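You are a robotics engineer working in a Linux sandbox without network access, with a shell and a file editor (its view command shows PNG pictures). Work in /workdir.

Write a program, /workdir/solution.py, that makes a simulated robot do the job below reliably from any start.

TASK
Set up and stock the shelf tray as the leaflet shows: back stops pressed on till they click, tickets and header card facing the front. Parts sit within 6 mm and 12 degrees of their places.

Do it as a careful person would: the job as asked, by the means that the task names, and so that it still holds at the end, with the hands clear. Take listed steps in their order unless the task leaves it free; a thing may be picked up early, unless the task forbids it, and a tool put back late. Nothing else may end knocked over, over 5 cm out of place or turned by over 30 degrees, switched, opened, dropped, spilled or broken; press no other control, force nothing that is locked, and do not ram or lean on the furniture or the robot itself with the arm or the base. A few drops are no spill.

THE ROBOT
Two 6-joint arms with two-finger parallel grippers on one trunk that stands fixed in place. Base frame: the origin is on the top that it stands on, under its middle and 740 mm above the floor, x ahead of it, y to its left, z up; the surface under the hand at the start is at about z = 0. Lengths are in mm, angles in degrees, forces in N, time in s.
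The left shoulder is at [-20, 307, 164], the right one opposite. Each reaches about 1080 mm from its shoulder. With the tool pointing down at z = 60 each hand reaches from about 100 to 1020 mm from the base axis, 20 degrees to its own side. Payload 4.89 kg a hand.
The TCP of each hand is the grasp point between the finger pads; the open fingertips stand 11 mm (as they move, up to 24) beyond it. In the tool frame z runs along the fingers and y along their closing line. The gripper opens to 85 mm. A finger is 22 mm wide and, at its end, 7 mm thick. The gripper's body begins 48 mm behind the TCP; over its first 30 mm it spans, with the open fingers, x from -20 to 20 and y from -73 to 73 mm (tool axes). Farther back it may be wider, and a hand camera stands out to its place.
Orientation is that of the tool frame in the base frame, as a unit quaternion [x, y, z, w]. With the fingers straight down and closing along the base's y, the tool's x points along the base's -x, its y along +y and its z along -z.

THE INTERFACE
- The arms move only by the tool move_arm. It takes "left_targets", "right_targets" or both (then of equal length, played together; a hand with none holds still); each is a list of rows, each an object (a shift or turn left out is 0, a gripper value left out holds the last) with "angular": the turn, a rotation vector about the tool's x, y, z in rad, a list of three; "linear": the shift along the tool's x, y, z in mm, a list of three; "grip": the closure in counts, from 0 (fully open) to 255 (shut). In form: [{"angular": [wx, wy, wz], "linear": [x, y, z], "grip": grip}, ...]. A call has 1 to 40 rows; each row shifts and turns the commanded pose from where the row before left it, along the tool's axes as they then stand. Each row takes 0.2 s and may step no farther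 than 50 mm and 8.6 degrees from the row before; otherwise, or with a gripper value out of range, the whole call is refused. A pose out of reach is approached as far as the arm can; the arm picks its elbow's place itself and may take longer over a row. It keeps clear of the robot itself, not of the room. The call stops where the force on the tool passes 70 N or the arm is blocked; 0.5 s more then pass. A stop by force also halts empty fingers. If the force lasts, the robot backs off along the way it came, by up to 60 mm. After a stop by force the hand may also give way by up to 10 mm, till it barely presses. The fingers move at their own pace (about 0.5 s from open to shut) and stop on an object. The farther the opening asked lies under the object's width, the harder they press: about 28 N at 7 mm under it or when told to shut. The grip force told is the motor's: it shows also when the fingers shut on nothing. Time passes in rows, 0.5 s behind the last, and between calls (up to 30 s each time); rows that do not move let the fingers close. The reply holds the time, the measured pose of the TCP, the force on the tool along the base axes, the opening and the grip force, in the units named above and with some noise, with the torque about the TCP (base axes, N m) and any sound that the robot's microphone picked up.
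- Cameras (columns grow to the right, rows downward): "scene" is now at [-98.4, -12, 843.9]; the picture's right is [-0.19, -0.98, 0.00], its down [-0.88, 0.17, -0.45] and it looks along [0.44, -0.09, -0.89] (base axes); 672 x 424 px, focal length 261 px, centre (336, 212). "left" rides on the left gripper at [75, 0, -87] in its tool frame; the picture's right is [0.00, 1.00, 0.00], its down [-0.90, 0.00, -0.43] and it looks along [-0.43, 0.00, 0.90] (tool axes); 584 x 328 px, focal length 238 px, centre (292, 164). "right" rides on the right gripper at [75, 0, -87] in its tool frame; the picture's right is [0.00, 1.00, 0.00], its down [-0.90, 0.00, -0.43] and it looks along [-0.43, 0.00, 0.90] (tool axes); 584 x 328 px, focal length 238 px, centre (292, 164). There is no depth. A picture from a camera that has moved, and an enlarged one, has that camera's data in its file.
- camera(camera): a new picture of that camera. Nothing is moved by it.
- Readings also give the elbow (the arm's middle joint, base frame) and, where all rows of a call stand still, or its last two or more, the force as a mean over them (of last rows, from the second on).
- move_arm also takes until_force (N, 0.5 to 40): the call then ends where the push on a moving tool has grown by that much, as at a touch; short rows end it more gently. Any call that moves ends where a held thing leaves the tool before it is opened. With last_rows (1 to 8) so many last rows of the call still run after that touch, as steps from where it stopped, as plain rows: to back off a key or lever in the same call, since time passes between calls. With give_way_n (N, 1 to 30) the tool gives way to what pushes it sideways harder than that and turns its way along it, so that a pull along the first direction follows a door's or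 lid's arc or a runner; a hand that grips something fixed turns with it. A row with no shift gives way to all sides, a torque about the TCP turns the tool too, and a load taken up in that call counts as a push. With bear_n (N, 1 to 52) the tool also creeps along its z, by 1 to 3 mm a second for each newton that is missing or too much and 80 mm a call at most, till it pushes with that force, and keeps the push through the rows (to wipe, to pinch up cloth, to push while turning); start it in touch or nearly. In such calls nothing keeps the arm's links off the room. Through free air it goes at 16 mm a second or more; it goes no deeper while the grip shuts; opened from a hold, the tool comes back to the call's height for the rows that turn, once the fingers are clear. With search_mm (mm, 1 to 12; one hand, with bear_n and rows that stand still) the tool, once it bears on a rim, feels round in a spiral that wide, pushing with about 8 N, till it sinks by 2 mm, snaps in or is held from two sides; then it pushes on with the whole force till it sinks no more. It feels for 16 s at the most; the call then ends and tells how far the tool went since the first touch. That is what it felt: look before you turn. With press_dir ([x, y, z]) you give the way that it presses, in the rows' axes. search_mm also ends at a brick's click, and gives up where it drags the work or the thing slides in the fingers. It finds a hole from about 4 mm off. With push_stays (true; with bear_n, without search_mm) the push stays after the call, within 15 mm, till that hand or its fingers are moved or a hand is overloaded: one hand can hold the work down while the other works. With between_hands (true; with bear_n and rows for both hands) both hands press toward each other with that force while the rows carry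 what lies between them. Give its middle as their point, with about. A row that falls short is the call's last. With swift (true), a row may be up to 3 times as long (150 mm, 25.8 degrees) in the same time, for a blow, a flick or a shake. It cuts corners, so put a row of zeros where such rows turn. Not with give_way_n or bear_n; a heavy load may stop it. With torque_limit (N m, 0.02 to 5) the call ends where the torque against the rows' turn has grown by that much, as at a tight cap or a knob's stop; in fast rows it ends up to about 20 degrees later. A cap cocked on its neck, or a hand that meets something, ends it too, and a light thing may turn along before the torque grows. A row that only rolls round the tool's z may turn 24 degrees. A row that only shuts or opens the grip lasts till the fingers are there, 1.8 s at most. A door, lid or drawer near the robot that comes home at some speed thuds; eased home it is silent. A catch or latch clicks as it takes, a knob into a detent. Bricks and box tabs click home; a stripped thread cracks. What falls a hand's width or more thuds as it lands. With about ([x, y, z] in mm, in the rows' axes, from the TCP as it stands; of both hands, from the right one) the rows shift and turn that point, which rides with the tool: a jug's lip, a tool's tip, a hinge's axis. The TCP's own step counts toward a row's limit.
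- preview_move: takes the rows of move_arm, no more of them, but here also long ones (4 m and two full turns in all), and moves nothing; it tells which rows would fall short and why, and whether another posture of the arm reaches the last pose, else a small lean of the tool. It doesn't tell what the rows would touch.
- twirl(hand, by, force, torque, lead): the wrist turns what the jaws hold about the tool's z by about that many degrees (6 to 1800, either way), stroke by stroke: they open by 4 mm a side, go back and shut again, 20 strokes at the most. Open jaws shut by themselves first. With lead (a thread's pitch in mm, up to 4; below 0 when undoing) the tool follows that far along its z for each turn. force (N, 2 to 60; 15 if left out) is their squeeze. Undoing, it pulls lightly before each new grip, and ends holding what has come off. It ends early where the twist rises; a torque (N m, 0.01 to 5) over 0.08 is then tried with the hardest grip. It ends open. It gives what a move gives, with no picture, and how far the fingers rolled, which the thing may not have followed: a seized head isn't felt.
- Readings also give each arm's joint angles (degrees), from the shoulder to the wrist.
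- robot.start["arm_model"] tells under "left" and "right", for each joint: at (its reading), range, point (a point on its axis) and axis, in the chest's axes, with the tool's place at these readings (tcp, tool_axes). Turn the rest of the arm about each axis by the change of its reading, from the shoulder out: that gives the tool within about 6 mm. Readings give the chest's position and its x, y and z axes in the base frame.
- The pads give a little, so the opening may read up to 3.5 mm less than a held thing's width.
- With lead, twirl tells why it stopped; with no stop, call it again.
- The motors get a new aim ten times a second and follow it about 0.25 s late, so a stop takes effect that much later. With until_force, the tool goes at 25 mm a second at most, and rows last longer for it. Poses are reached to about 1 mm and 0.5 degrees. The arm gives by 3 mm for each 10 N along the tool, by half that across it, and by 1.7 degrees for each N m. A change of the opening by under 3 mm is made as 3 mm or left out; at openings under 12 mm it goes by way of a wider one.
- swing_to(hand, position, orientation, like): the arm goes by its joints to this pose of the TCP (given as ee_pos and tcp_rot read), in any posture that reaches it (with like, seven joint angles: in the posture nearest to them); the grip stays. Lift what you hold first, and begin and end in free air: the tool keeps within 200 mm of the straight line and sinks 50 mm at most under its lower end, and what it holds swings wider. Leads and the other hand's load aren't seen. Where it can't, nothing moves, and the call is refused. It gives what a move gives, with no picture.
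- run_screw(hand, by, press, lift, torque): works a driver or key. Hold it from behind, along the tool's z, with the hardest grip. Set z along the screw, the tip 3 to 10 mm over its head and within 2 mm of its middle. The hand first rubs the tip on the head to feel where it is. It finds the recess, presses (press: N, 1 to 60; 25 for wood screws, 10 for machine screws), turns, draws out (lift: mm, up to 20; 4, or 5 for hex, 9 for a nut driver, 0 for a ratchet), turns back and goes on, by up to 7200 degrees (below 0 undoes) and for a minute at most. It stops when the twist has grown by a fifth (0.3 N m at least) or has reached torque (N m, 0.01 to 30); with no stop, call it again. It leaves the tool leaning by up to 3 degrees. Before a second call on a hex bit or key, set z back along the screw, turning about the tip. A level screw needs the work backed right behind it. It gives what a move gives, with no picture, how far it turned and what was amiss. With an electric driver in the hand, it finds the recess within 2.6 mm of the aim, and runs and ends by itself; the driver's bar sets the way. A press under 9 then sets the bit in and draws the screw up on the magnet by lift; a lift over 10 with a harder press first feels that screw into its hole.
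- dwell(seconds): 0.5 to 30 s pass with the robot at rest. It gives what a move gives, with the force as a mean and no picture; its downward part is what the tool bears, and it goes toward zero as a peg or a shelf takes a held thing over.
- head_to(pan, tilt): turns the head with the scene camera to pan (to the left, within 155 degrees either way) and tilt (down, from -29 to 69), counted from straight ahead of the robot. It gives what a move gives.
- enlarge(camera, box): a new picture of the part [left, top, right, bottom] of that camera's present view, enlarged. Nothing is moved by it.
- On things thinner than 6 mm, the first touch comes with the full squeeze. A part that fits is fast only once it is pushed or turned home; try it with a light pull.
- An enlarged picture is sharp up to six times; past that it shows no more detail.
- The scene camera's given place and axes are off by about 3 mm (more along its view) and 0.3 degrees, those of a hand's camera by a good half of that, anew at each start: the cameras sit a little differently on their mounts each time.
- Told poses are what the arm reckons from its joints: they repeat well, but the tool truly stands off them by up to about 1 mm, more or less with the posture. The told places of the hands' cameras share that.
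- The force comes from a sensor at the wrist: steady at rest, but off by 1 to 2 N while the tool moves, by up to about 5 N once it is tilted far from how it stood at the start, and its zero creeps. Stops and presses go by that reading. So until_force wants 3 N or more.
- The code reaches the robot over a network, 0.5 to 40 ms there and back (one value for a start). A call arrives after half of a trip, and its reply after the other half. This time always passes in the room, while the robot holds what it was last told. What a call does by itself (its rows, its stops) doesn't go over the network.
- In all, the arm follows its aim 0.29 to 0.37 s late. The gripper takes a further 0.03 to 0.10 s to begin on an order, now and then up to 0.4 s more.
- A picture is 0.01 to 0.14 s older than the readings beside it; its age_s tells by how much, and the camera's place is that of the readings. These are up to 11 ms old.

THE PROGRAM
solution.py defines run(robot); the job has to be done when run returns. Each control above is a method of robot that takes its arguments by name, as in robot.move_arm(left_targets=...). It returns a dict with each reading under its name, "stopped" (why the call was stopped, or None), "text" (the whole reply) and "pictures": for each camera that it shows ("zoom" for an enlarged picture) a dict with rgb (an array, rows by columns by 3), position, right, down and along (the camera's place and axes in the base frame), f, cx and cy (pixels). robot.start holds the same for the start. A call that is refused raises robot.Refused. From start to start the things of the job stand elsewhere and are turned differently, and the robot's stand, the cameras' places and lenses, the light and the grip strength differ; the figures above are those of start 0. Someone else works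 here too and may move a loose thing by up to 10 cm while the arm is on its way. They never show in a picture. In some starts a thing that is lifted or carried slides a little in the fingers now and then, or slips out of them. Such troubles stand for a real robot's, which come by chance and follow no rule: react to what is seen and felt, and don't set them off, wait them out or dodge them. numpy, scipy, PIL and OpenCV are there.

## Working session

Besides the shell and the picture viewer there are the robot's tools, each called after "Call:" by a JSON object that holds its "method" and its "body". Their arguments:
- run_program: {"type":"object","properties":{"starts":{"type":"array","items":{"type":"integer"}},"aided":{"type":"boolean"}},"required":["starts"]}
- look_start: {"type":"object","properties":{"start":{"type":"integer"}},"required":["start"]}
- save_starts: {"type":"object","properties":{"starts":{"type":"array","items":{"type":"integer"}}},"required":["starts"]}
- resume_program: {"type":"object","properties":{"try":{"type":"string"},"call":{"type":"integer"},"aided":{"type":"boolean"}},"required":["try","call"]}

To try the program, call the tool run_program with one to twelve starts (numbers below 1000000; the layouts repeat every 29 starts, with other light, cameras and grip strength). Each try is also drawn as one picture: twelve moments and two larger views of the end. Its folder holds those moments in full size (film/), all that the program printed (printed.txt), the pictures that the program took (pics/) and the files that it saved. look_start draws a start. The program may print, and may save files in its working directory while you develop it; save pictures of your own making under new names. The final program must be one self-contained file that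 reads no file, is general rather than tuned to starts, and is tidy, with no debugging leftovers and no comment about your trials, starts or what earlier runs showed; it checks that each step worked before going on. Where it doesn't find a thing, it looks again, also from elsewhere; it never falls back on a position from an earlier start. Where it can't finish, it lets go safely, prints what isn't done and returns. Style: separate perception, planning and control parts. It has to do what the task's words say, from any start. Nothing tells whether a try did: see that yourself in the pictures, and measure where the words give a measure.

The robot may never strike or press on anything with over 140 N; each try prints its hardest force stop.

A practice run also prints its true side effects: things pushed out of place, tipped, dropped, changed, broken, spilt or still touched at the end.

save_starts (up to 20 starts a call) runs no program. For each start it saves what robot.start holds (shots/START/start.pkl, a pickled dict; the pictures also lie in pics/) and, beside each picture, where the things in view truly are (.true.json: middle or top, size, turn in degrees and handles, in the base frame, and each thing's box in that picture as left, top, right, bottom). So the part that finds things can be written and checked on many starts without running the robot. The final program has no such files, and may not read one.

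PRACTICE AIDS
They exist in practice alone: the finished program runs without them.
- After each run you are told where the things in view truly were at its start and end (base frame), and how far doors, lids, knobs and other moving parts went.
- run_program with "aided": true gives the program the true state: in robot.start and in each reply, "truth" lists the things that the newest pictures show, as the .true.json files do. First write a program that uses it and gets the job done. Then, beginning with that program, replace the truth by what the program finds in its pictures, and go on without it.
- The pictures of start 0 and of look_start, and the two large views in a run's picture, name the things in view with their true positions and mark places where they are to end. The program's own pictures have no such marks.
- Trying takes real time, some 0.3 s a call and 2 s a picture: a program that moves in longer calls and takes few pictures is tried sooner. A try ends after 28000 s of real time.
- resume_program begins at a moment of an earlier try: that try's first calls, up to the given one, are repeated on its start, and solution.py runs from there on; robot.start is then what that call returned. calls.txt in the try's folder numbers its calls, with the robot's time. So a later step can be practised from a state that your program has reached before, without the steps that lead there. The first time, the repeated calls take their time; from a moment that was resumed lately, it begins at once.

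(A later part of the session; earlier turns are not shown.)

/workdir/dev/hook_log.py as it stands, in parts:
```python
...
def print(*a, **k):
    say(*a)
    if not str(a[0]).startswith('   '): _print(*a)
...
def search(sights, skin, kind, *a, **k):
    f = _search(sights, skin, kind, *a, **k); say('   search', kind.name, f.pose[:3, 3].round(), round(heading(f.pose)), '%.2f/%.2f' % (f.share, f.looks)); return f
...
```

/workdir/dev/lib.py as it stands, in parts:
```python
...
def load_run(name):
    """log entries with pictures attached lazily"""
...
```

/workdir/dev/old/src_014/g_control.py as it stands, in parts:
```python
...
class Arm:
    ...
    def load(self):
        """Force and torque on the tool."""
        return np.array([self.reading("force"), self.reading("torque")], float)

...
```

Call:
{"method": "run_program", "body": {"starts": [1,13,22,2,4,6], "aided": true}}

```text
start 1: the program ran to its end; ended at 2291 s after 991 calls; force stops 0; side effects: none; picture: runs/020_start1/film.png
truly, at the start (base frame, mm): shelf tray plate middle [304.0, -9.0, 18.0], turned 176.0 degrees; lane divider middle [235.0, 187.0, 36.0], turned 17.0 degrees; lane divider middle [225.0, 219.0, 36.0], turned 17.0 degrees; lane divider middle [215.0, 252.0, 36.0], turned 17.0 degrees; lane divider middle [205.0, 284.0, 36.0], turned 17.0 degrees; front fence middle [503.0, -3.0, 26.0], turned -88.0 degrees; header card middle [603.0, -267.0, 73.0], turned -57.0 degrees; mini liner carton middle [255.0, -505.0, 44.0], turned 4.0 degrees; purple price ticket middle [225.0, -304.0, 24.0], turned -58.0 degrees; cotton swab carton middle [451.0, -197.0, 44.0], turned 142.0 degrees; green price ticket middle [145.0, -177.0, 24.0], turned -58.0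 degrees; fabric plaster carton middle [357.0, -216.0, 44.0], turned -172.0 degrees; red price ticket middle [185.0, -241.0, 24.0], turned -58.0 degrees; back stop middle [294.0, 416.0, 8.0], turned -46.0 degrees; back stop middle [382.0, 315.0, 8.0], turned -177.0 degrees; back stop middle [497.0, 328.0, 8.0], turned 146.0 degrees
truly, at the end (base frame, mm): shelf tray plate middle [304.0, -9.0, 18.0], turned 176.0 degrees; lane divider middle [192.0, -10.0, 40.0], turned -94.0 degrees; lane divider middle [266.0, -15.0, 40.0], turned -94.0 degrees; lane divider middle [414.0, -25.0, 40.0], turned -94.0 degrees; lane divider middle [340.0, -19.0, 40.0], turned 86.0 degrees; front fence middle [308.0, 54.0, 30.0], turned -4.0 degrees; header card middle [298.0, -92.0, 77.0], turned 176.0 degrees; mini liner carton middle [380.0, 20.0, 56.0], turned -4.0 degrees; purple price ticket middle [383.0, 72.0, 28.0], turned 176.0 degrees; cotton swab carton middle [307.0, 26.0, 56.0], turned 176.0 degrees; green price ticket middle [309.0, 76.0, 28.0], turned 176.0 degrees; fabric plaster carton middle [233.0, 30.0, 56.0], turned 176.0 degrees; red price ticket middle [237.0, 82.0, 28.0], turned 176.0 degrees; back stop middle [378.0, -14.0, 48.0], turned 176.0 degrees; back stop middle [304.0, -9.0, 48.0], turned 176.0 degrees; back stop middle [230.0, -4.0, 48.0], turned 176.0 degrees
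Setback: the back stop slipped out of the fingers.
Setback: the divider slipped out of the fingers.
Setback: the green ticket didn't go into its place.
Setback: the green ticket didn't go into its place.
Setback: the red ticket didn't go into its place.
Setback: the header card didn't go into its place.
Setback: the header card didn't go into its place.
The tray is set up and stocked.

start 13: the program ran to its end; ended at 2043 s after 860 calls; force stops 0; side effects: none; picture: runs/020_start13/film.png
truly, at the start (base frame, mm): shelf tray plate middle [328.0, 200.0, 18.0], turned -90.0 degrees; lane divider middle [250.0, 377.0, 36.0], turned -4.0 degrees; lane divider middle [253.0, 411.0, 36.0], turned -4.0 degrees; lane divider middle [255.0, 445.0, 36.0], turned -4.0 degrees; lane divider middle [257.0, 479.0, 36.0], turned -4.0 degrees; front fence middle [490.0, 168.0, 26.0], turned -93.0 degrees; header card middle [418.0, -176.0, 73.0], turned -75.0 degrees; mini liner carton middle [367.0, 9.0, 44.0], turned 175.0 degrees; purple price ticket middle [288.0, -166.0, 24.0], turned -82.0 degrees; cotton swab carton middle [165.0, -16.0, 44.0], turned 178.0 degrees; green price ticket middle [267.0, -17.0, 24.0], turned -82.0 degrees; fabric plaster carton middle [149.0, 108.0, 44.0], turned -37.0 degrees; red price ticket middle [278.0, -91.0, 24.0], turned -82.0 degrees; back stop middle [171.0, 598.0, 8.0], turned 156.0 degrees; back stop middle [243.0, 565.0, 36.0], turned -126.0 degrees; back stop middle [396.0, 584.0, 8.0], turned -95.0 degrees
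truly, at the end (base frame, mm): shelf tray plate middle [328.0, 200.0, 18.0], turned -90.0 degrees; lane divider middle [336.0, 236.0, 40.0], turned 0.0 degrees; lane divider middle [337.0, 163.0, 40.0], turned 0.0 degrees; lane divider middle [337.0, 89.0, 40.0], turned 0.0 degrees; lane divider middle [337.0, 311.0, 40.0], turned 1.0 degrees; front fence middle [266.0, 199.0, 30.0], turned -90.0 degrees; header card middle [421.0, -174.0, 73.0], turned -73.0 degrees; mini liner carton middle [295.0, 273.0, 56.0], turned 90.0 degrees; purple price ticket middle [243.0, 274.0, 28.0], turned -90.0 degrees; cotton swab carton middle [294.0, 199.0, 56.0], turned -90.0 degrees; green price ticket middle [243.0, 200.0, 28.0], turned -90.0 degrees; fabric plaster carton middle [296.0, 124.0, 56.0], turned -90.0 degrees; red price ticket middle [243.0, 126.0, 28.0], turned -90.0 degrees; back stop middle [328.0, 126.0, 48.0], turned -90.0 degrees; back stop middle [328.0, 274.0, 48.0], turned -90.0 degrees; card holder middle [421.0, -173.0, 20.0], turned -73.0 degrees
Setback: the header card didn't go into its place.
Setback: the header card didn't go into its place.
Setback: the header card didn't go into its place.
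Setback: the header card didn't go into its place.
Setback: the header card didn't go into its place.
Setback: the header card didn't go into its place.
Not in place: header card

start 22: the program ran to its end; ended at 1441 s after 582 calls; force stops 0; side effects: none; picture: runs/020_start22/film.png
truly, at the start (base frame, mm): shelf tray plate middle [328.0, 0.0, 18.0], turned -90.0 degrees; lane divider middle [219.0, 194.0, 36.0], turned 8.0 degrees; lane divider middle [215.0, 228.0, 36.0], turned 8.0 degrees; lane divider middle [210.0, 262.0, 36.0], turned 8.0 degrees; lane divider middle [205.0, 295.0, 36.0], turned 8.0 degrees; front fence middle [472.0, -1.0, 26.0], turned -93.0 degrees; header card middle [452.0, -274.0, 73.0], turned -91.0 degrees; mini liner carton middle [323.0, -209.0, 44.0], turned 52.0 degrees; cotton swab carton middle [306.0, -459.0, 44.0], turned -46.0 degrees; green price ticket middle [188.0, -135.0, 24.0], turned -92.0 degrees; fabric plaster carton middle [556.0, -229.0, 44.0], turned 152.0 degrees; red price ticket middle [186.0, -210.0, 24.0], turned -92.0 degrees; back stop middle [332.0, 303.0, 36.0], turned -63.0 degrees; back stop middle [388.0, 415.0, 8.0], turned 28.0 degrees; back stop middle [555.0, 369.0, 8.0], turned -117.0 degrees; shelf tray leaflet middle [627.0, 79.0, 133.0], turned -88.0 degrees
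truly, at the end (base frame, mm): shelf tray plate middle [328.0, 0.0, 18.0], turned -90.0 degrees; lane divider middle [337.0, 37.0, 40.0], turned 0.0 degrees; lane divider middle [337.0, 111.0, 40.0], turned 0.0 degrees; lane divider middle [336.0, -37.0, 40.0], turned 0.0 degrees; lane divider middle [337.0, -111.0, 40.0], turned 0.0 degrees; front fence middle [265.0, 0.0, 30.0], turned -90.0 degrees; header card middle [413.0, 0.0, 77.0], turned -90.0 degrees; mini liner carton middle [296.0, 75.0, 56.0], turned 89.0 degrees; purple price ticket middle [243.0, 75.0, 28.0], turned -90.0 degrees; cotton swab carton middle [295.0, 2.0, 56.0], turned -90.0 degrees; green price ticket middle [242.0, 0.0, 28.0], turned -90.0 degrees; fabric plaster carton middle [295.0, -74.0, 56.0], turned 90.0 degrees; red price ticket middle [242.0, -74.0, 28.0], turned -90.0 degrees; back stop middle [328.0, 74.0, 48.0], turned -90.0 degrees; back stop middle [328.0, 0.0, 48.0], turned 90.0 degrees; back stop middle [328.0, -74.0, 48.0], turned -90.0 degrees
Setback: the fence didn't go into its place.
Setback: the header card didn't go into its place.
The tray is set up and stocked.

start 2: the program ran to its end; ended at 1359 s after 544 calls; force stops 0; side effects: none; picture: runs/020_start2/film.png
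truly, at the start (base frame, mm): shelf tray plate middle [328.0, -50.0, 18.0], turned -90.0 degrees; lane divider middle [366.0, 167.0, 36.0], turned 5.0 degrees; lane divider middle [363.0, 200.0, 36.0], turned 5.0 degrees; lane divider middle [360.0, 234.0, 36.0], turned 5.0 degrees; lane divider middle [357.0, 268.0, 36.0], turned 5.0 degrees; front fence middle [488.0, -91.0, 26.0], turned -90.0 degrees; header card middle [471.0, -409.0, 73.0], turned -93.0 degrees; cotton swab carton middle [383.0, -408.0, 44.0], turned -27.0 degrees; green price ticket middle [243.0, -283.0, 24.0], turned -107.0 degrees; fabric plaster carton middle [383.0, -252.0, 44.0], turned 46.0 degrees; back stop middle [243.0, 326.0, 36.0], turned -63.0 degrees; back stop middle [234.0, 259.0, 36.0], turned -104.0 degrees; back stop middle [416.0, 347.0, 36.0], turned -80.0 degrees; shelf tray leaflet middle [645.0, 15.0, 133.0], turned -95.0 degrees; card holder middle [471.0, -409.0, 20.0], turned -93.0 degrees; fence holder middle [488.0, -91.0, 10.0], turned -90.0 degrees
truly, at the end (base frame, mm): shelf tray plate middle [328.0, -50.0, 18.0], turned -90.0 degrees; lane divider middle [336.0, -87.0, 40.0], turned 0.0 degrees; lane divider middle [336.0, -161.0, 40.0], turned 0.0 degrees; lane divider middle [337.0, -13.0, 40.0], turned 0.0 degrees; lane divider middle [337.0, 61.0, 40.0], turned 0.0 degrees; front fence middle [266.0, -49.0, 30.0], turned -90.0 degrees; header card middle [411.0, -50.0, 77.0], turned -90.0 degrees; mini liner carton middle [294.0, 25.0, 56.0], turned 90.0 degrees; purple price ticket middle [242.0, 24.0, 28.0], turned -90.0 degrees; cotton swab carton middle [295.0, -49.0, 56.0], turned -90.0 degrees; green price ticket middle [242.0, -49.0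, 28.0], turned -90.0 degrees; fabric plaster carton middle [294.0, -124.0, 56.0], turned 90.0 degrees; red price ticket middle [242.0, -124.0, 28.0], turned -90.0 degrees; back stop middle [328.0, -124.0, 48.0], turned -90.0 degrees; back stop middle [328.0, -50.0, 48.0], turned -90.0 degrees; back stop middle [328.0, 24.0, 48.0], turned -90.0 degrees
Setback: the fence didn't go into its place.
Setback: the fence didn't go into its place.
The tray is set up and stocked.

start 4: the program ran to its end; ended at 1121 s after 426 calls; force stops 0; side effects: none; picture: runs/020_start4/film.png
truly, at the start (base frame, mm): shelf tray plate middle [328.0, 100.0, 18.0], turned -90.0 degrees; lane divider middle [385.0, 290.0, 36.0], turned 1.0 degrees; lane divider middle [385.0, 324.0, 36.0], turned 1.0 degrees; lane divider middle [384.0, 358.0, 36.0], turned 1.0 degrees; lane divider middle [384.0, 392.0, 36.0], turned 1.0 degrees; front fence middle [481.0, 49.0, 26.0], turned -87.0 degrees; header card middle [492.0, -211.0, 73.0], turned -113.0 degrees; mini liner carton middle [127.0, -288.0, 44.0], turned 91.0 degrees; purple price ticket middle [245.0, -294.0, 24.0], turned -100.0 degrees; cotton swab carton middle [157.0, -60.0, 44.0], turned 20.0 degrees; green price ticket middle [271.0, -146.0, 24.0], turned -100.0 degrees; fabric plaster carton middle [345.0, -185.0, 44.0], turned -120.0 degrees; red price ticket middle [258.0, -220.0, 24.0], turned -100.0 degrees; back stop middle [269.0, 394.0, 36.0], turned -66.0 degrees; back stop middle [566.0, 343.0, 8.0], turned -6.0 degrees; shelf tray leaflet middle [682.0, 57.0, 133.0], turned -90.0 degrees
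truly, at the end (base frame, mm): shelf tray plate middle [328.0, 100.0, 18.0], turned -90.0 degrees; lane divider middle [336.0, 211.0, 40.0], turned 0.0 degrees; lane divider middle [336.0, 137.0, 40.0], turned 0.0 degrees; lane divider middle [336.0, 63.0, 40.0], turned 0.0 degrees; lane divider middle [336.0, -11.0, 40.0], turned 0.0 degrees; front fence middle [265.0, 101.0, 30.0], turned -90.0 degrees; header card middle [411.0, 99.0, 77.0], turned -90.0 degrees; mini liner carton middle [294.0, 174.0, 56.0], turned 90.0 degrees; purple price ticket middle [242.0, 174.0, 28.0], turned -90.0 degrees; cotton swab carton middle [293.0, 99.0, 56.0], turned 89.0 degrees; green price ticket middle [242.0, 100.0, 28.0], turned -90.0 degrees; fabric plaster carton middle [293.0, 26.0, 56.0], turned -90.0 degrees; red price ticket middle [242.0, 26.0, 28.0], turned -90.0 degrees; back stop middle [328.0, 174.0, 48.0], turned -90.0 degrees; back stop middle [328.0, 100.0, 48.0], turned 90.0 degrees; back stop middle [328.0, 26.0, 48.0], turned -90.0 degrees
Setback: the left arm didn't get through: stopped in row 24 (left hand): the arm was blocked (hand on something outside); the commanded pose is now the measured one.
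Setback: the purple carton slipped out of the fingers.
The tray is set up and stocked.

start 6: the program ran to its end; ended at 1023 s after 366 calls; force stops 0; side effects: none; picture: runs/020_start6/film.png
truly, at the start (base frame, mm): shelf tray plate middle [295.0, 49.0, 18.0], turned 73.0 degrees; lane divider middle [237.0, 266.0, 36.0], turned 8.0 degrees; lane divider middle [232.0, 300.0, 36.0], turned 8.0 degrees; lane divider middle [228.0, 334.0, 36.0], turned 8.0 degrees; lane divider middle [223.0, 367.0, 36.0], turned 8.0 degrees; front fence middle [496.0, 19.0, 26.0], turned -100.0 degrees; header card middle [404.0, -289.0, 73.0], turned -98.0 degrees; mini liner carton middle [86.0, -65.0, 44.0], turned -134.0 degrees; purple price ticket middle [278.0, -352.0, 24.0], turned -92.0 degrees; cotton swab carton middle [579.0, -286.0, 44.0], turned 130.0 degrees; green price ticket middle [284.0, -202.0, 24.0], turned -92.0 degrees; fabric plaster carton middle [197.0, -285.0, 44.0], turned -144.0 degrees; red price ticket middle [281.0, -277.0, 24.0], turned -92.0 degrees; back stop middle [367.0, 322.0, 36.0], turned -127.0 degrees; back stop middle [344.0, 450.0, 36.0], turned -72.0 degrees; back stop middle [502.0, 447.0, 8.0], turned 102.0 degrees
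truly, at the end (base frame, mm): shelf tray plate middle [295.0, 49.0, 18.0], turned 73.0 degrees; lane divider middle [254.0, -55.0, 40.0], turned -17.0 degrees; lane divider middle [276.0, 17.0, 40.0], turned -17.0 degrees; lane divider middle [298.0, 87.0, 40.0], turned -17.0 degrees; lane divider middle [320.0, 158.0, 40.0], turned -17.0 degrees; front fence middle [355.0, 31.0, 30.0], turned -107.0 degrees; header card middle [216.0, 74.0, 77.0], turned 73.0 degrees; mini liner carton middle [306.0, -33.0, 56.0], turned -107.0 degrees; purple price ticket middle [356.0, -47.0, 28.0], turned 73.0 degrees; cotton swab carton middle [328.0, 40.0, 56.0], turned 72.0 degrees; green price ticket middle [377.0, 23.0, 28.0], turned 73.0 degrees; fabric plaster carton middle [350.0, 110.0, 56.0], turned -107.0 degrees; red price ticket middle [400.0, 94.0, 28.0], turned 73.0 degrees; back stop middle [295.0, 49.0, 48.0], turned -107.0 degrees; back stop middle [273.0, -22.0, 48.0], turned -107.0 degrees; back stop middle [317.0, 120.0, 48.0], turned 72.0 degrees
The tray is set up and stocked.
```

```bash
cd /workdir/runs; cat > ../dev/tr.sh <<'EOF'
#!/bin/bash
# compact trace: carries, setbacks and the shorts
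grep -E "^(== CARRY|Setback|   short|   fallen|   print)" /workdir/runs/$1/trace.txt | sed -E 's/^   short/ /' | awk '/^  -?[0-9]/{printf "%s", " "$1; next} {printf "\n%s", $0} END{print ""}' | sed -E 's/ +/ /g; s/== CARRY \(after //; s/ cost [0-9.]+//; s/\. / /g' | cut -c1-${2:-330}
EOF
chmod +x ../dev/tr.sh; for s in 1 13; do echo "--- $s"; ../dev/tr.sh 020_start$s; done
```

```text
--- 1

#53) back stop right right from [292 414 8.] to [445 490 36.] 180 None grasp [ 0 19 6.] [ 0 -0.78 -0.63] 43.6 0.8
#66) back stop left left from [445 490 36.] to [377.3 -14.3 47.9] 176 plate grasp [ 0 0 32.] [ 0 0 -1.] 8.0 1.5
#81) back stop left left from [380 315 8.] to [445 490 36.] 180 None grasp [ 0 19 6.] [ 0 -0.78 -0.63] 43.6 0.1
#94) back stop left left from [445 490 36.] to [303.3 -10.1 47.9] 176 plate grasp [ 0 0 32.] [ 0 0 -1.] 8.0
Setback: the back stop slipped out of the fingers.
 fallen back stop 3 [302.7 -9.1 48.8] up [-0 0.01 1 ] head 175 None sup 0.40
#117) back stop left left from [303 -9 49.] to [303.3 -9 47.9] 176 plate grasp [ 0 0 32.] [ 0 0 -1.] 8.0 7.4 -0.5 8.3 8.1 8.4 8.1 7.9 8.0 8.0 0.1 8.1 8.0 8.1 8.0 7.9 7.9 7.8 7.9 1.3
#168) back stop left left from [496 328 8.] to [475 370 36.] 180 None grasp [ 0 19 6.] [ 0 -0.78 -0.63] 43.6 -0.6
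#181) back stop left left from [475 370 36.] to [229.2 -4.8 47.9] 176 plate grasp [ 0 0 32.] [ 0 0 -1.] 8.0 1.3
#202) divider left left from [214 251 35.] to [413.4 -24.9 39.5] -94 plate grasp [14 0 28.] [ 0 0 -1.] 4.0 11.8 -0.3 3.8 12.5 0.5
#223) divider right right from [205 283 35.] to [339.5 -20.4 39.5] 86 plate grasp [-14 0 28.] [ 0 0 -1.] 4.0 5.0 4.6 -0.2 11.5 0.2
#244) divider left left from [224 220 35.] to [265.7 -13.7 39.5] -94 plate grasp [14 0 28.] [ 0 0 -1.] 4.0
Setback: the divider slipped out of the fingers.
 fallen divider 3 [223.1 218 35.5] up [0 0 1.] head 17 divider holder sup 0.66
#265) divider left left from [223 218 35.] to [265.7 -13.7 39.5] -94 plate grasp [14 0 28.] [ 0 0 -1.] 4.0 -0.2
#277) divider left left from [235 186 35.] to [191.9 -10 39.5] -94 plate grasp [14 0 28.] [ 0 0 -1.] 4.0 11.7 -0.2 -0.6 12.3 12.2 12.1 12.2 12.4 12.3 0.2
#314) fence left left from [502 -3 26.] to [307.9 53.7 30 ] 176 plate grasp [ 0 0 24.] [ 0 0 -1.] 4.0 0.0
#334) red carton right right from [ 357 -217 44.] to [231.8 30.3 56 ] -4 plate grasp [ 0 0 52.] [ 0 0 -1.] 42.0 0.4
#346) green carton left left from [ 450 -197 44.] to [305.9 25 56 ] -4 plate grasp [ 0 0 52.] [ 0 0 -1.] 42.0 5.8
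#359) purple carton right right from [ 253 -506 44.] to [380.4 18.7 56 ] 176 plate grasp [ 0 0 52.] [ 0 0 -1.] 42.0 0.4
 print purple ticket 1 votes 0 head -58 up 1.00
 print purple ticket 2 votes 0 head -57 up 1.00
 print purple ticket 3 votes 0 head -58 up 1.00
 print purple ticket 4 votes 0 head -58 up 1.00
 print purple ticket 5 votes 0 head -58 up 1.00
 print purple ticket 6 votes 0 head -58 up 1.00
 print red ticket 1 votes 0 head -58 up 1.00
 print red ticket 2 votes 2 head -58 up 1.00
 print green ticket 1 votes 0 head -58 up 1.00
 print green ticket 2 votes 2 head -58 up 1.00
#399) green ticket right right from [ 144 -177 24.] to [309.8 77.2 28 ] 176 plate grasp [ 0 0 21.] [ 0 0 -1.] 50.0 5.6 -1.7 6.9 5.8 8.5 7.2 9.6 2.0 9.5 0.1 1.7 9.7 9.7 9.6 1.7 9.4 9.6 9.6 7.1 9.6 7.3 9.4 9.6 9.7 9.8 9.7 7.0 9.5 6.7 9.4
Setback: the green ticket didn't go into its place.
#468) green ticket right right from [310 74 97.] to [ 144.1 -177.3 24 ] -58 ticket holder grasp [ 0 0 21.] [ 0 0 -1.] 50.0 1.5
 print green ticket 1 votes 2 head -58 up 1.00
#476) green ticket right right from [ 143 -177 24.] to [309.6 77.2 28 ] 176 plate grasp [ 0 0 21.] [ 0 0 -1.] 50.0 5.9 -1.6 7.4 7.2 9.6 7.4 9.8 1.8 9.8 -0.2 1.8 10.2 10.0 9.7 1.8 10.0 9.9 9.9 8.6 9.9 8.1 9.9 9.8 9.9 9.8 10.1 7.6 10.1 1.9 10.1
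Setback: the green ticket didn't go into its place.
#545) green ticket right right from [310 73 98.] to [ 144.6 -176.9 24 ] -58 ticket holder grasp [ 0 0 21.] [ 0 0 -1.] 50.0 1.7 1.9 -0.1
 print green ticket 1 votes 2 head -58 up 1.00
#557) green ticket right right from [ 144 -178 24.] to [309.5 77 28 ] 176 plate grasp [ 0 0 21.] [ 0 0 -1.] 50.0 6.3 -1.4 7.2 1.5
#575) red ticket left left from [ 183 -241 24.] to [235.7 82.3 28 ] 176 plate grasp [ 0 0 21.] [ 0 0 -1.] 50.0 6.4 -1.7 7.1 7.7 8.5 8.4 10.1 2.1 9.9 -0.7 2.8 10.5 8.1 10.6 7.8 10.7 10.6 10.6 9.5 10.5 10.4 10.6 10.6 10.5 10.5 10.5 6.9 10.7 7.3 10.6
Setback: the red ticket didn't go into its place.
#645) red ticket left left from [236 78 99.] to [ 143.4 -178.8 24 ] 123 ticket holder grasp [ 0 0 21.] [ 0 0 -1.] 50.0 2.6 2.6 -0.2
 print red ticket 1 votes 2 head 123 up 1.00
#658) red ticket left left from [ 142 -179 24.] to [235.4 81.2 28 ] 176 plate grasp [ 0 0 21.] [ 0 0 -1.] 50.0 5.7 -1.4 6.5 6.8 6.8 7.3 9.6 1.7 9.2 -0.0 1.6
#691) purple ticket left left from [ 224 -304 24.] to [383.4 71.3 28 ] 176 plate grasp [ 0 0 21.] [ 0 0 -1.] 50.0 0.7
 print header card 1 votes 0 head -57 up 1.00
 print header card 2 votes 3 head -57 up 1.00
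#714) header card right right from [ 602 -267 73.] to [297.2 -91.9 77 ] 176 plate grasp [ 0 0 61.] [ 0 0 -1.] 4.0 24.2 -0.7 -4.1 23.7 23.1 24.0 21.8 24.2 24.1 25.1 -0.0 -4.5 23.7 24.0 24.3 24.7 23.8 24.0 24.1 24.4 23.8 24.2 23.7 23.9 24.1 24.6 8.4 24.8 23.9 24.4 24.1 24.0
Setback: the header card didn't go into its place.
#787) header card right right from [298 -97 161.] to [ 602.5 -267 73 ] 123 header card holder grasp [ 0 0 61.] [ 0 0 -1.] 4.0 31.7 0.5 13.3 27.0 24.8 24.4 24.8 24.4 25.1 24.8 10.2 -3.2 32.4 0.8
 print header card 1 votes 3 head 123 up 1.00
#821) header card right right from [ 600 -270 73.] to [297.7 -92.9 77 ] 175 plate grasp [ 0 0 61.] [ 0 0 -1.] 4.0 6.7 6.8 -3.9 24.1 23.4 23.7 23.4 24.4 23.7 23.6 0.0 -2.6 23.3 23.9 24.2 23.8 23.3 23.7 24.0 23.8 22.9 23.9 23.1 23.8 23.5 24.0 23.6 24.2 23.7 24.0 23.2 23.3
Setback: the header card didn't go into its place.
#894) header card right right from [298 -96 161.] to [ 601.2 -272.1 73 ] 123 header card holder grasp [ 0 0 61.] [ 0 0 -1.] 4.0 31.1 -0.2 12.0 25.5 25.2 25.0 25.0 24.6 25.2 24.7 5.2 -3.0 32.0 1.0
 print header card 1 votes 3 head 123 up 1.00
#928) header card right right from [ 603 -271 73.] to [297.7 -92.5 77 ] 176 plate grasp [ 0 0 61.] [ 0 0 -1.] 4.0 21.4 -0.2 -2.6 1.7 23.9 23.0 24.7 24.4 1.5
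 fallen purple ticket 3 [382.8 71 28 ] up [-0 0 1.] head 176 plate sup 0.49
 print purple ticket 1 votes 2 head 176 up 1.00
--- 13

#53) back stop left left from [242 564 36.] to [327.9 273.6 47.9] -90 plate grasp [ 0 0 32.] [ 0 0 -1.] 8.0 1.9
#69) back stop left right from [396 584 8.] to [327.8 199.9 47.9] 90 plate grasp [ 0 21 -2.] [ 0 -0.99 0.1 ] 43.6 2.0
#92) back stop left left from [170 598 8.] to [300 720 36.] -120 None grasp [ 0 19 6.] [ 0 -0.78 -0.63] 43.6 1.1
#106) back stop left left from [300 720 36.] to [327.9 125.2 47.9] -90 plate grasp [ 0 0 32.] [ 0 0 -1.] 8.0 1.7
#126) divider left left from [257 479 35.] to [335.6 311.1 39.5] 0 plate grasp [14 0 28.] [ 0 0 -1.] 4.0 0.4
#138) divider right right from [251 377 35.] to [336.1 236.3 39.5] 0 plate grasp [14 0 28.] [ 0 0 -1.] 4.0 -0.0
#151) divider right right from [253 411 35.] to [336 162.2 39.5] 0 plate grasp [14 0 28.] [ 0 0 -1.] 4.0 0.1
#163) divider left left from [254 444 35.] to [335.5 88.5 39.5] 0 plate grasp [18 0 28.] [-0.26 0 -0.97] 4.0 0.8
#182) fence right right from [493 169 26.] to [265.4 199.7 30 ] 90 plate grasp [ 0 0 24.] [ 0 0 -1.] 4.0 0.2
#202) red carton left left from [149 109 44.] to [295.2 125.5 56 ] 90 plate grasp [ 0 0 52.] [ 0 0 -1.] 42.0 0.3
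#214) green carton right right from [165 -17 44.] to [294.3 199.3 56 ] 90 plate grasp [ 0 0 52.] [ 0 0 -1.] 42.0 0.1
#227) purple carton left left from [369 9 44.] to [294.1 273.6 56 ] -90 plate grasp [ 0 0 52.] [ 0 0 -1.] 42.0 -0.7
 print green ticket 1 votes 2 head -82 up 1.00
 print red ticket 1 votes 2 head -82 up 1.00
 print purple ticket 1 votes 2 head -82 up 1.00
#253) green ticket left left from [267 -17 24.] to [242 199.7 28 ] -90 plate grasp [ 0 0 21.] [ 0 0 -1.] 50.0 5.5 -0.4 5.9 0.2
#272) red ticket right right from [279 -91 24.] to [243 125.6 28 ] -90 plate grasp [ 0 0 21.] [ 0 0 -1.] 50.0 0.5
#285) purple ticket right right from [ 287 -165 24.] to [242.6 273.9 28 ] -90 plate grasp [ 0 0 21.] [ 0 0 -1.] 50.0 0.1
 print header card 1 votes 0 head -75 up 1.00
 print header card 2 votes 3 head -74 up 1.00
#309) header card left left from [ 418 -176 73.] to [411.7 200 77 ] -90 plate grasp [ 0 0 61.] [ 0 0 -1.] 4.0 23.4 -3.5 -1.0 22.1 22.3 21.0 22.3 18.8 21.6 22.0 -2.8 -2.4 21.2 21.9 21.5 22.0 21.8 22.3 21.2 21.6 21.8 21.7 21.8 21.9 21.1 20.9 21.9 9.1 21.6 25.9 21.5 26.4
Setback: the header card didn't go into its place.
#383) header card left left from [416 201 164.] to [ 417.9 -176.2 73 ] -75 header card holder grasp [ 0 0 61.] [ 0 0 -1.] 4.0 29.1 10.2 -2.3 0.8
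 print header card 1 votes 3 head -74 up 1.00
#398) header card left left from [ 419 -177 73.] to [412 199.8 77 ] -89 plate grasp [ 0 0 61.] [ 0 0 -1.] 4.0 23.2 -3.0 -1.5 27.0 27.0 26.6 27.1 26.2 22.5 26.2 -3.2 -1.1 22.5 23.4 23.3 22.9 23.7 23.5 21.9 22.3 23.1 6.5 23.4 23.5 6.0 9.6 23.4 23.6 23.3 23.6 24.0 23.7
Setback: the header card didn't go into its place.
#472) header card left left from [417 201 161.] to [ 418.4 -176 73 ] -74 header card holder grasp [ 0 0 61.] [ 0 0 -1.] 4.0 31.3 7.0 -0.8 1.0
 print header card 1 votes 3 head -74 up 1.00
#487) header card left left from [ 418 -178 73.] to [412.7 199.9 77 ] -89 plate grasp [ 0 0 61.] [ 0 0 -1.] 4.0 23.4 -3.6 -1.2 27.1 26.7 27.4 27.3 26.8 27.1 26.8 -4.5 -1.3 23.0 23.4 22.9 23.6 23.7 26.0 23.3 23.3 23.6 22.6 23.1 23.3 23.0 22.7 23.3 21.4 23.2 23.3 23.3 26.5
Setback: the header card didn't go into its place.
#561) header card left left from [416 202 164.] to [ 418.7 -176.3 73 ] -74 header card holder grasp [ 0 0 61.] [ 0 0 -1.] 4.0 30.4 8.8 -0.9 1.0
 print header card 1 votes 3 head -74 up 1.00
#576) header card left left from [ 419 -178 73.] to [412.7 200.6 77 ] -89 plate grasp [ 0 0 61.] [ 0 0 -1.] 4.0 23.3 -3.2 -1.4 27.1 26.7 26.8 26.5 26.6 26.7 26.4 -3.0 -1.1 29.7 29.3 29.4 29.6 29.5 29.9 29.9 29.8 29.6 29.4 29.1 29.1 5.9 5.4 27.6 28.8 25.1 27.9 25.2 28.0
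Setback: the header card didn't go into its place.
#650) header card left left from [415 203 164.] to [ 419 -176.1 73 ] -74 header card holder grasp [ 0 0 61.] [ 0 0 -1.] 4.0 5.6 5.5 1.1 0.7
 print header card 1 votes 3 head -74 up 1.00
#665) header card left left from [ 422 -176 73.] to [412.5 200.8 77 ] -89 plate grasp [ 0 0 61.] [ 0 0 -1.] 4.0 23.1 -3.8 -1.6 27.5 28.2 27.9 27.2 27.4 27.4 27.3 -3.8 -1.2 30.8 30.1 30.7 31.6 30.9 30.1 30.8 30.2 30.3 30.2 29.9 30.3 30.0 29.6 30.0 29.4 26.5 28.8 26.6 29.1
Setback: the header card didn't go into its place.
#739) header card left left from [416 202 166.] to [ 418.8 -174.8 73 ] -74 header card holder grasp [ 0 0 61.] [ 0 0 -1.] 4.0 5.9 5.8 2.6 0.5
 print header card 1 votes 3 head -73 up 1.00
#754) header card left left from [ 421 -174 73.] to [413.3 200.9 77 ] -88 plate grasp [ 0 0 61.] [ 0 0 -1.] 4.0 23.3 -2.9 -4.0 25.3 26.6 25.5 26.9 26.6 26.8 27.1 -0.7 -4.9 26.7 29.1 26.7 28.5 25.1 28.5 27.0 29.6 31.3 31.2 27.0 29.3 27.2 29.9 30.8 28.3 26.4 29.7 26.7 30.4
Setback: the header card didn't go into its place.
#828) header card left left from [418 201 167.] to [ 421.3 -173.5 73 ] -73 header card holder grasp [ 0 0 61.] [ 0 0 -1.] 4.0 35.6 3.4 7.4 27.8 27.4 27.4 27.6 4.3 26.9 27.4 3.8 -4.0 32.8 0.4
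```

```bash
cd /workdir/dev; sed -n '/CARRY (after #309)/,/#340 /p' ../runs/020_start13/trace.txt | cut -c1-230; python3 - <<'EOF'
from lib import *
R=load_run('020_start13')
for e in R['log']:
    if 309<e['n']<335 and e['truth']:
        print(e['n'],[(t['name'],t['centre'],t['yaw'],t['tilt']) for t in e['truth'] if t['name'] in('header card','shelf tray plate')])
print([t for t in R['log'][318]['truth'] if t['name']=='header card'])
EOF
```

```text
== CARRY (after #309) header card left left cost 1.5 from [ 418. -176.   73.] to [411.7 200.   77. ] -90 plate grasp [ 0.  0. 61.] [ 0.  0. -1.] 4.0
#310 t859 r travel<pick<carry_out [355.9, -285.8, 685.9] F[-0.4, 1.0, 0.2] T[-0.16, -0.03, 0.01] g85.1/0.0  
#311 t864 l travel<pick<carry_out [418.7, -176.4, 224.7] F[0.2, -0.1, -0.6] T[0.04, 0.05, -0.01] g16.8/0.1  
   fit measure<measure_round<size_up<pick<carry_out header card holder [ 417.9 -176.2    0. ] 105.47 moved [0.  0.2] -0.1 sup 0.49 180 [0.4  0.59 0.32]
   fit measure<size_up<pick<carry_out header card [ 417.9 -175.7   73. ] -74.39 moved [-0.4  0.4] 0.2 sup 0.94 86 [0.25 0.59 0.19]
   presence size_up<pick<carry_out header card 1.00/0.13
#314 t869 l feel<grip<pick<carry_out [418.4, -175.6, 133.3] F[-0.3, -0.4, -0.3] T[0.08, -0.04, 0.01] g16.8/0.0  
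#315 t870 l set_gap<take_hold<grip<pick<carry_out [418.4, -175.7, 133.3] F[-0.4, -0.4, -0.2] T[0.07, 0.0, -0.03] g4.0/31.0  
#316 t872 l move_by<pick<carry_out [418.0, -175.2, 164.0] F[0.2, -0.5, -1.6] T[0.07, 0.03, -0.01] g4.0/31.4  
#317 t876 l travel<put<carry_out [411.7, 200.6, 226.7] F[0.4, -0.4, -1.1] T[0.07, 0.05, 0.02] g4.0/31.2  
   fit measure<put<carry_out plate [328.  198.6   0. ] -89.2 moved [1.3 0.3] 0.7 sup 0.79 383 [0.3  0.22 0.22]
#319 t879 l feel<lower<put<carry_out [412.1, 199.7, 182.9] F[0.3, -0.2, -0.5] T[0.05, 0.03, 0.02] g4.0/31.4  
#320 t883 l feel<touch<touch<lower<put<carry_out [412.3, 199.6, 160.7] F[0.2, -0.5, 0.5] T[0.04, 0.0, 0.02] g4.0/31.2 TOUCH19 
   short 23.4
#321 t885 l move_by<touch<touch<feel_slide<lower<put<carry_out [412.0, 199.7, 195.3] F[0.6, -0.2, -1.9] T[0.04, 0.09, -0.02] g4.0/31.3  
#322 t891 l feel<touch<touch<feel_slide<lower<put<carry_out [408.7, 189.0, 166.0] F[0.6, 0.2, -0.7] T[-0.03, 0.06, 0.01] g4.0/31.5  
   short -3.5
#323 t892 l move_by<touch<touch<feel_slide<lower<put<carry_out [408.5, 189.4, 196.1] F[0.4, 0.0, -1.3] T[0.0, 0.06, -0.01] g4.0/30.9  
#324 t898 l feel<touch<touch<feel_slide<lower<put<carry_out [408.6, 210.6, 168.5] F[0.2, -1.3, 2.8] T[0.3, 0.07, 0.03] g4.0/31.2  
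   short -1.0
#325 t900 l move_by<touch<touch<lower<put<carry_out [408.8, 209.8, 166.0] F[0.3, -3.0, 6.5] T[0.42, 0.08, 0.01] g4.0/31.0  
#326 t902 l feel<touch<touch<lower<put<carry_out [411.0, 200.3, 157.1] F[0.2, 0.0, 0.7] T[0.15, 0.16, -0.11] g4.0/31.1 TOUCH12 
   short 22.1
#327 t903 l move_by<touch<touch<lower<put<carry_out [411.8, 199.7, 162.3] F[-0.8, 0.1, -0.8] T[0.02, 0.18, -0.11] g4.0/32.0  
#328 t905 l feel<touch<touch<lower<put<carry_out [411.1, 201.4, 157.3] F[-0.5, -0.6, -0.4] T[0.12, 0.14, -0.16] g4.0/31.1 TOUCH7 
   short 22.3
#329 t906 l move_by<touch<touch<lower<put<carry_out [411.4, 201.7, 162.7] F[-0.2, -0.4, -1.2] T[0.03, 0.09, -0.05] g4.0/31.1  
#330 t908 l feel<touch<touch<lower<put<carry_out [411.4, 198.5, 156.0] F[-1.2, -1.5, 0.0] T[-0.1, 0.25, -0.2] g4.0/31.5 TOUCH8 
   short 21.0
#331 t910 l move_by<touch<touch<lower<put<carry_out [411.7, 198.7, 162.2] F[-0.6, -0.2, -1.2] T[0.04, 0.2, -0.11] g4.0/31.1  
#332 t912 l feel<touch<touch<lower<put<carry_out [411.5, 202.2, 157.3] F[-0.9, -0.4, 0.0] T[0.12, 0.22, -0.17] g4.0/31.1 TOUCH7 
   short 22.3
#333 t913 l move_by<touch<touch<lower<put<carry_out [411.8, 202.7, 163.1] F[-0.4, -0.4, -0.8] T[0.05, 0.11, -0.07] g4.0/30.8  
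#334 t915 l feel<touch<touch<lower<put<carry_out [411.5, 196.4, 153.8] F[-0.6, -0.9, -1.9] T[-0.02, 0.18, -0.17] g4.0/31.0 TOUCH11 
   short 18.8
#335 t917 l move_by<touch<touch<lower<put<carry_out [411.6, 197.3, 163.0] F[-0.6, 0.2, -1.5] T[-0.03, 0.14, -0.09] g4.0/31.5  
#336 t919 l feel<touch<touch<lower<put<carry_out [410.6, 199.3, 156.6] F[0.5, -1.4, -0.2] T[0.21, 0.05, -0.22] g4.0/31.4 TOUCH8 
   short 21.6
#337 t920 l move_by<touch<touch<lower<put<carry_out [410.9, 199.8, 162.2] F[-0.7, -0.1, -0.9] T[0.0, 0.15, -0.1] g4.0/31.1  
#338 t922 l feel<touch<touch<lower<put<carry_out [412.8, 198.9, 157.0] F[-2.4, -0.2, -0.3] T[-0.01, 0.31, -0.23] g4.0/30.9 TOUCH7 
   short 22.0
#339 t924 l move_by<touch<touch<feel_slide<lower<put<carry_out [413.6, 199.7, 192.3] F[0.0, -0.5, -1.6] T[0.08, 0.01, -0.01] g4.0/30.7  
#340 t929 l feel<touch<touch<feel_slide<lower<put<carry_out [408.8, 190.2, 164.5] F[2.0, -0.5, -0.6] T[-0.01, 0.0, 0.09] g4.0/30.9  
310 [('shelf tray plate', [328.0, 200.0, 18.0], -90.0, 0), ('header card', [418.0, -176.0, 73.0], -75.0, 0)]
311 [('shelf tray plate', [328.0, 200.0, 18.0], -90.0, 0), ('header card', [418.0, -176.0, 73.0], -75.0, 0)]
312 [('shelf tray plate', [328.0, 200.0, 18.0], -90.0, 0), ('header card', [418.0, -176.0, 73.0], -75.0, 0)]
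313 [('shelf tray plate', [328.0, 200.0, 18.0], -90.0, 0), ('header card', [418.0, -176.0, 73.0], -75.0, 0)]
314 [('shelf tray plate', [328.0, 200.0, 18.0], -90.0, 0), ('header card', [418.0, -176.0, 73.0], -75.0, 0)]
315 [('shelf tray plate', [328.0, 200.0, 18.0], -90.0, 0), ('header card', [419.0, -176.0, 73.0], -74.0, 0)]
316 [('shelf tray plate', [328.0, 200.0, 18.0], -90.0, 0), ('header card', [419.0, -175.0, 103.0], -74.0, 0)]
317 [('shelf tray plate', [328.0, 200.0, 18.0], -90.0, 0), ('header card', [412.0, 201.0, 167.0], -90.0, 0)]
318 [('shelf tray plate', [328.0, 200.0, 18.0], -90.0, 0), ('header card', [412.0, 201.0, 167.0], -90.0, 0)]
319 [('shelf tray plate', [328.0, 200.0, 18.0], -90.0, 0), ('header card', [413.0, 200.0, 123.0], -89.0, 0)]
320 [('shelf tray plate', [328.0, 200.0, 18.0], -90.0, 0), ('header card', [413.0, 199.0, 101.0], -89.0, 0)]
321 [('shelf tray plate', [328.0, 200.0, 18.0], -90.0, 0), ('header card', [412.0, 200.0, 136.0], -89.0, 0)]
322 [('shelf tray plate', [328.0, 200.0, 18.0], -90.0, 0), ('header card', [409.0, 194.0, 106.0], -89.0, 5)]
323 [('shelf tray plate', [328.0, 200.0, 18.0], -90.0, 0), ('header card', [409.0, 194.0, 137.0], -89.0, 5)]
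324 [('shelf tray plate', [328.0, 200.0, 18.0], -90.0, 0), ('header card', [409.0, 206.0, 109.0], -89.0, 5)]
325 [('shelf tray plate', [328.0, 200.0, 18.0], -90.0, 0), ('header card', [409.0, 206.0, 107.0], -89.0, 3)]
326 [('shelf tray plate', [328.0, 200.0, 18.0], -90.0, 0), ('header card', [411.0, 202.0, 97.0], -90.0, 2)]
327 [('shelf tray plate', [328.0, 200.0, 18.0], -90.0, 0), ('header card', [412.0, 201.0, 103.0], -89.0, 2)]
328 [('shelf tray plate', [328.0, 200.0, 18.0], -90.0, 0), ('header card', [411.0, 203.0, 98.0], -89.0, 2)]
329 [('shelf tray plate', [328.0, 200.0, 18.0], -90.0, 0), ('header card', [411.0, 203.0, 103.0], -89.0, 2)]
330 [('shelf tray plate', [328.0, 200.0, 18.0], -90.0, 0), ('header card', [411.0, 199.0, 96.0], -90.0, 1)]
331 [('shelf tray plate', [328.0, 200.0, 18.0], -90.0, 0), ('header card', [412.0, 200.0, 103.0], -89.0, 2)]
332 [('shelf tray plate', [328.0, 200.0, 18.0], -90.0, 0), ('header card', [411.0, 204.0, 98.0], -89.0, 2)]
333 [('shelf tray plate', [328.0, 200.0, 18.0], -90.0, 0), ('header card', [412.0, 204.0, 103.0], -89.0, 2)]
334 [('shelf tray plate', [328.0, 200.0, 18.0], -90.0, 0), ('header card', [412.0, 198.0, 94.0], -90.0, 2)]
[{'name': 'header card', 'centre': [413.0, 200.0, 123.0], 'size': [200.0, 4.0, 130.0], 'yaw': -89.0, 'tilt': 0, 'foot_top_z': [58.0, 188.0]}]
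```

```bash
cd /workdir/dev; cat > pl.py <<'EOF'
import re,sys,pickle,numpy as np
for name in sys.argv[1:]:
    R=pickle.load(open(f'/workdir/runs/{name}/log.pkl','rb'))
    t=next(t for e in R['log'] if e['truth'] for t in e['truth'] if t['name']=='shelf tray plate')
    a=np.radians(t['yaw']);Rm=np.array([[np.cos(a),np.sin(a)],[-np.sin(a),np.cos(a)]])
    out=[];who=''
    for l in open(f'/workdir/runs/{name}/trace.txt'):
        if l.startswith('== CARRY'):
            m=re.search(r'\) (.*?) (left|right) (left|right)',l);who=m[1].split()[-1][:3]+m[3][0]
        m=re.search(r'(fit measure<(put|inspect)\S* plate|calibrated.*?array\(\[.*?array\()\s*\[\s*([-\d.]+),?\s+([-\d.]+).*?\]\)?,? ([-\d.]+)',l)
        if m:
            d=Rm@(np.array([float(m[3]),float(m[4])])-t['centre'][:2]);y=(float(m[5])-t['yaw']+180)%360-180
            out.append(f"{who if m[2]=='put' else 'INS' if m[2] else 'CAL'}:{d[0]:.1f},{d[1]:.1f},{y:.1f}")
    print(name,t['centre'],t['yaw'],' '.join(out))
EOF
python3 pl.py 020_start{1,13,22,2,4,6}
```

```text
020_start1 [304.0, -9.0, 18.0] 176.0 stol:0.6,0.5,0.0 stol:0.6,0.3,-0.0 stol:0.9,0.3,0.1 stol:0.6,-0.2,0.0 INS:0.9,-0.7,-0.3 divl:0.9,0.4,-0.0 divr:0.8,-1.0,-0.2 divl:0.6,0.1,0.1 divl:1.0,-0.2,0.2 INS:0.8,-0.7,-0.3 fenl:0.2,0.1,0.1 INS:0.8,-0.7,-0.3 carr:0.6,-1.1,-0.2 carl:-0.2,-0.0,0.0 carr:0.7,-1.2,-0.2 INS:0.7,-0.8,-0.3 ticr:0.7,-0.8,-0.2 ticr:0.8,-0.5,-0.2 ticr:0.6,-0.6,-0.2 ticl:0.4,0.2,0.1 ticl:0.5,0.0,0.0 ticl:0.5,-1.5,0.0 INS:0.7,-0.9,-0.3 carr:-0.4,0.2,-0.5 carr:-0.1,-0.3,-0.3 carr:-0.4,-0.2,-0.3 INS:0.9,-0.5,-0.2 INS:0.8,-0.5,-0.2 INS:0.6,-0.5,-0.2
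020_start13 [328.0, 200.0, 18.0] -90.0 stol:0.1,-0.8,0.1 stor:0.7,-0.6,-0.0 stol:0.1,-0.7,0.1 INS:0.1,-0.7,0.1 divl:0.7,-0.3,0.1 divr:0.8,-0.5,0.0 divr:0.3,-1.0,0.0 divl:0.1,-0.8,0.1 INS:0.1,-0.7,0.1 fenr:0.2,-0.8,0.0 INS:0.2,-0.1,0.2 carl:0.6,-0.7,0.2 carr:0.5,-0.9,0.0 carl:0.6,-0.6,0.0 INS:0.2,-0.4,0.1 ticl:-0.3,0.1,0.4 ticr:0.3,0.2,-0.0 ticr:0.6,0.1,0.1 INS:0.1,-0.3,0.1 carl:1.4,-0.0,0.8 carl:1.5,0.7,1.0 carl:1.4,0.7,1.4 carl:1.4,0.5,1.5 carl:1.3,1.3,1.5 carl:1.6,3.0,0.7
020_start22 [328.0, 0.0, 18.0] -90.0 stol:-0.4,-0.2,-0.1 INS:-0.0,-0.1,-0.0 divl:-0.0,-0.4,-0.0 divr:-0.5,0.1,0.1 INS:-0.0,-0.1,-0.0 fenr:-0.6,0.2,0.0 fenr:-0.8,0.3,0.0 INS:-0.0,-0.1,-0.1 carr:-1.8,0.1,-0.1 carr:-0.8,-0.3,0.1 carr:-0.7,-0.2,0.1 ticr:-0.6,0.5,-0.0 ticr:-0.4,0.4,0.1 INS:-0.6,0.4,0.1 carr:-0.6,1.4,-0.1 carr:-0.6,1.6,-0.1
020_start2 [328.0, -50.0, 18.0] -90.0 stol:-0.0,-0.8,0.2 stol:0.1,-1.1,0.1 stor:0.0,0.4,-0.2 INS:-0.2,0.3,-0.1 divl:0.7,-0.8,0.0 divl:0.4,-0.9,0.0 divr:-0.5,0.4,-0.1 divr:-0.5,0.3,-0.1 INS:-0.4,0.5,-0.1 fenl:-0.3,-0.9,0.0 fenl:-0.3,-0.8,0.1 INS:-0.3,0.4,-0.1 carr:-0.3,0.4,-0.2 carr:-0.7,-0.1,-0.1 carr:-0.6,0.3,-0.1 INS:-0.5,0.4,-0.1 ticl:-0.1,-0.3,0.0 ticl:-0.2,-0.5,-0.1 ticl:-0.1,-0.5,0.0 INS:-0.3,0.4,-0.1 carr:-0.5,0.7,-0.3 INS:-0.3,0.6,-0.1 INS:-0.3,0.7,-0.1
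020_start4 [328.0, 100.0, 18.0] -90.0 stor:0.5,-1.0,0.0 stor:0.2,-1.0,0.0 stol:-0.9,-0.4,-0.2 INS:-0.7,-0.9,-0.3 divl:-0.8,-1.6,-0.3 divl:-1.1,-1.2,-0.3 divl:-1.2,-0.9,-0.3 divl:-1.3,-0.5,-0.3 INS:-0.6,-0.9,-0.3 fenr:0.1,-1.1,-0.0 INS:-0.7,-0.9,-0.3 carr:-0.2,-1.1,0.0 carr:0.2,-1.2,-0.1 carr:0.2,-0.9,-0.0 INS:-0.6,-0.9,-0.3 ticl:-0.5,-0.7,-0.2 ticr:0.2,-0.8,-0.1 ticl:-0.4,-1.1,-0.3 INS:-0.6,-1.0,-0.3 carr:-0.2,-1.4,0.1 INS:-0.7,-0.5,-0.3 INS:-0.7,-0.6,-0.3
020_start6 [295.0, 49.0, 18.0] 73.0 stol:1.0,-1.3,-0.4 stol:0.5,-1.3,-0.4 stol:0.4,-1.2,-0.4 INS:0.9,-1.3,-0.4 divr:1.0,-1.1,-0.4 divr:1.0,-1.2,-0.4 divr:1.0,-0.8,-0.4 divr:0.9,-1.2,-0.3 INS:0.9,-1.3,-0.4 fenr:1.0,-1.1,-0.4 INS:0.9,-1.2,-0.4 carl:0.8,-1.3,-0.6 carr:0.9,-1.1,-0.3 carl:1.3,-1.2,-0.2 INS:0.9,-1.2,-0.4 ticr:1.0,-1.1,-0.4 ticr:1.3,-0.8,-0.3 ticl:1.1,-0.8,-0.3 INS:0.9,-1.1,-0.4 carr:1.5,-0.2,0.0 INS:1.0,-0.9,-0.4 INS:0.8,-0.8,-0.4
```

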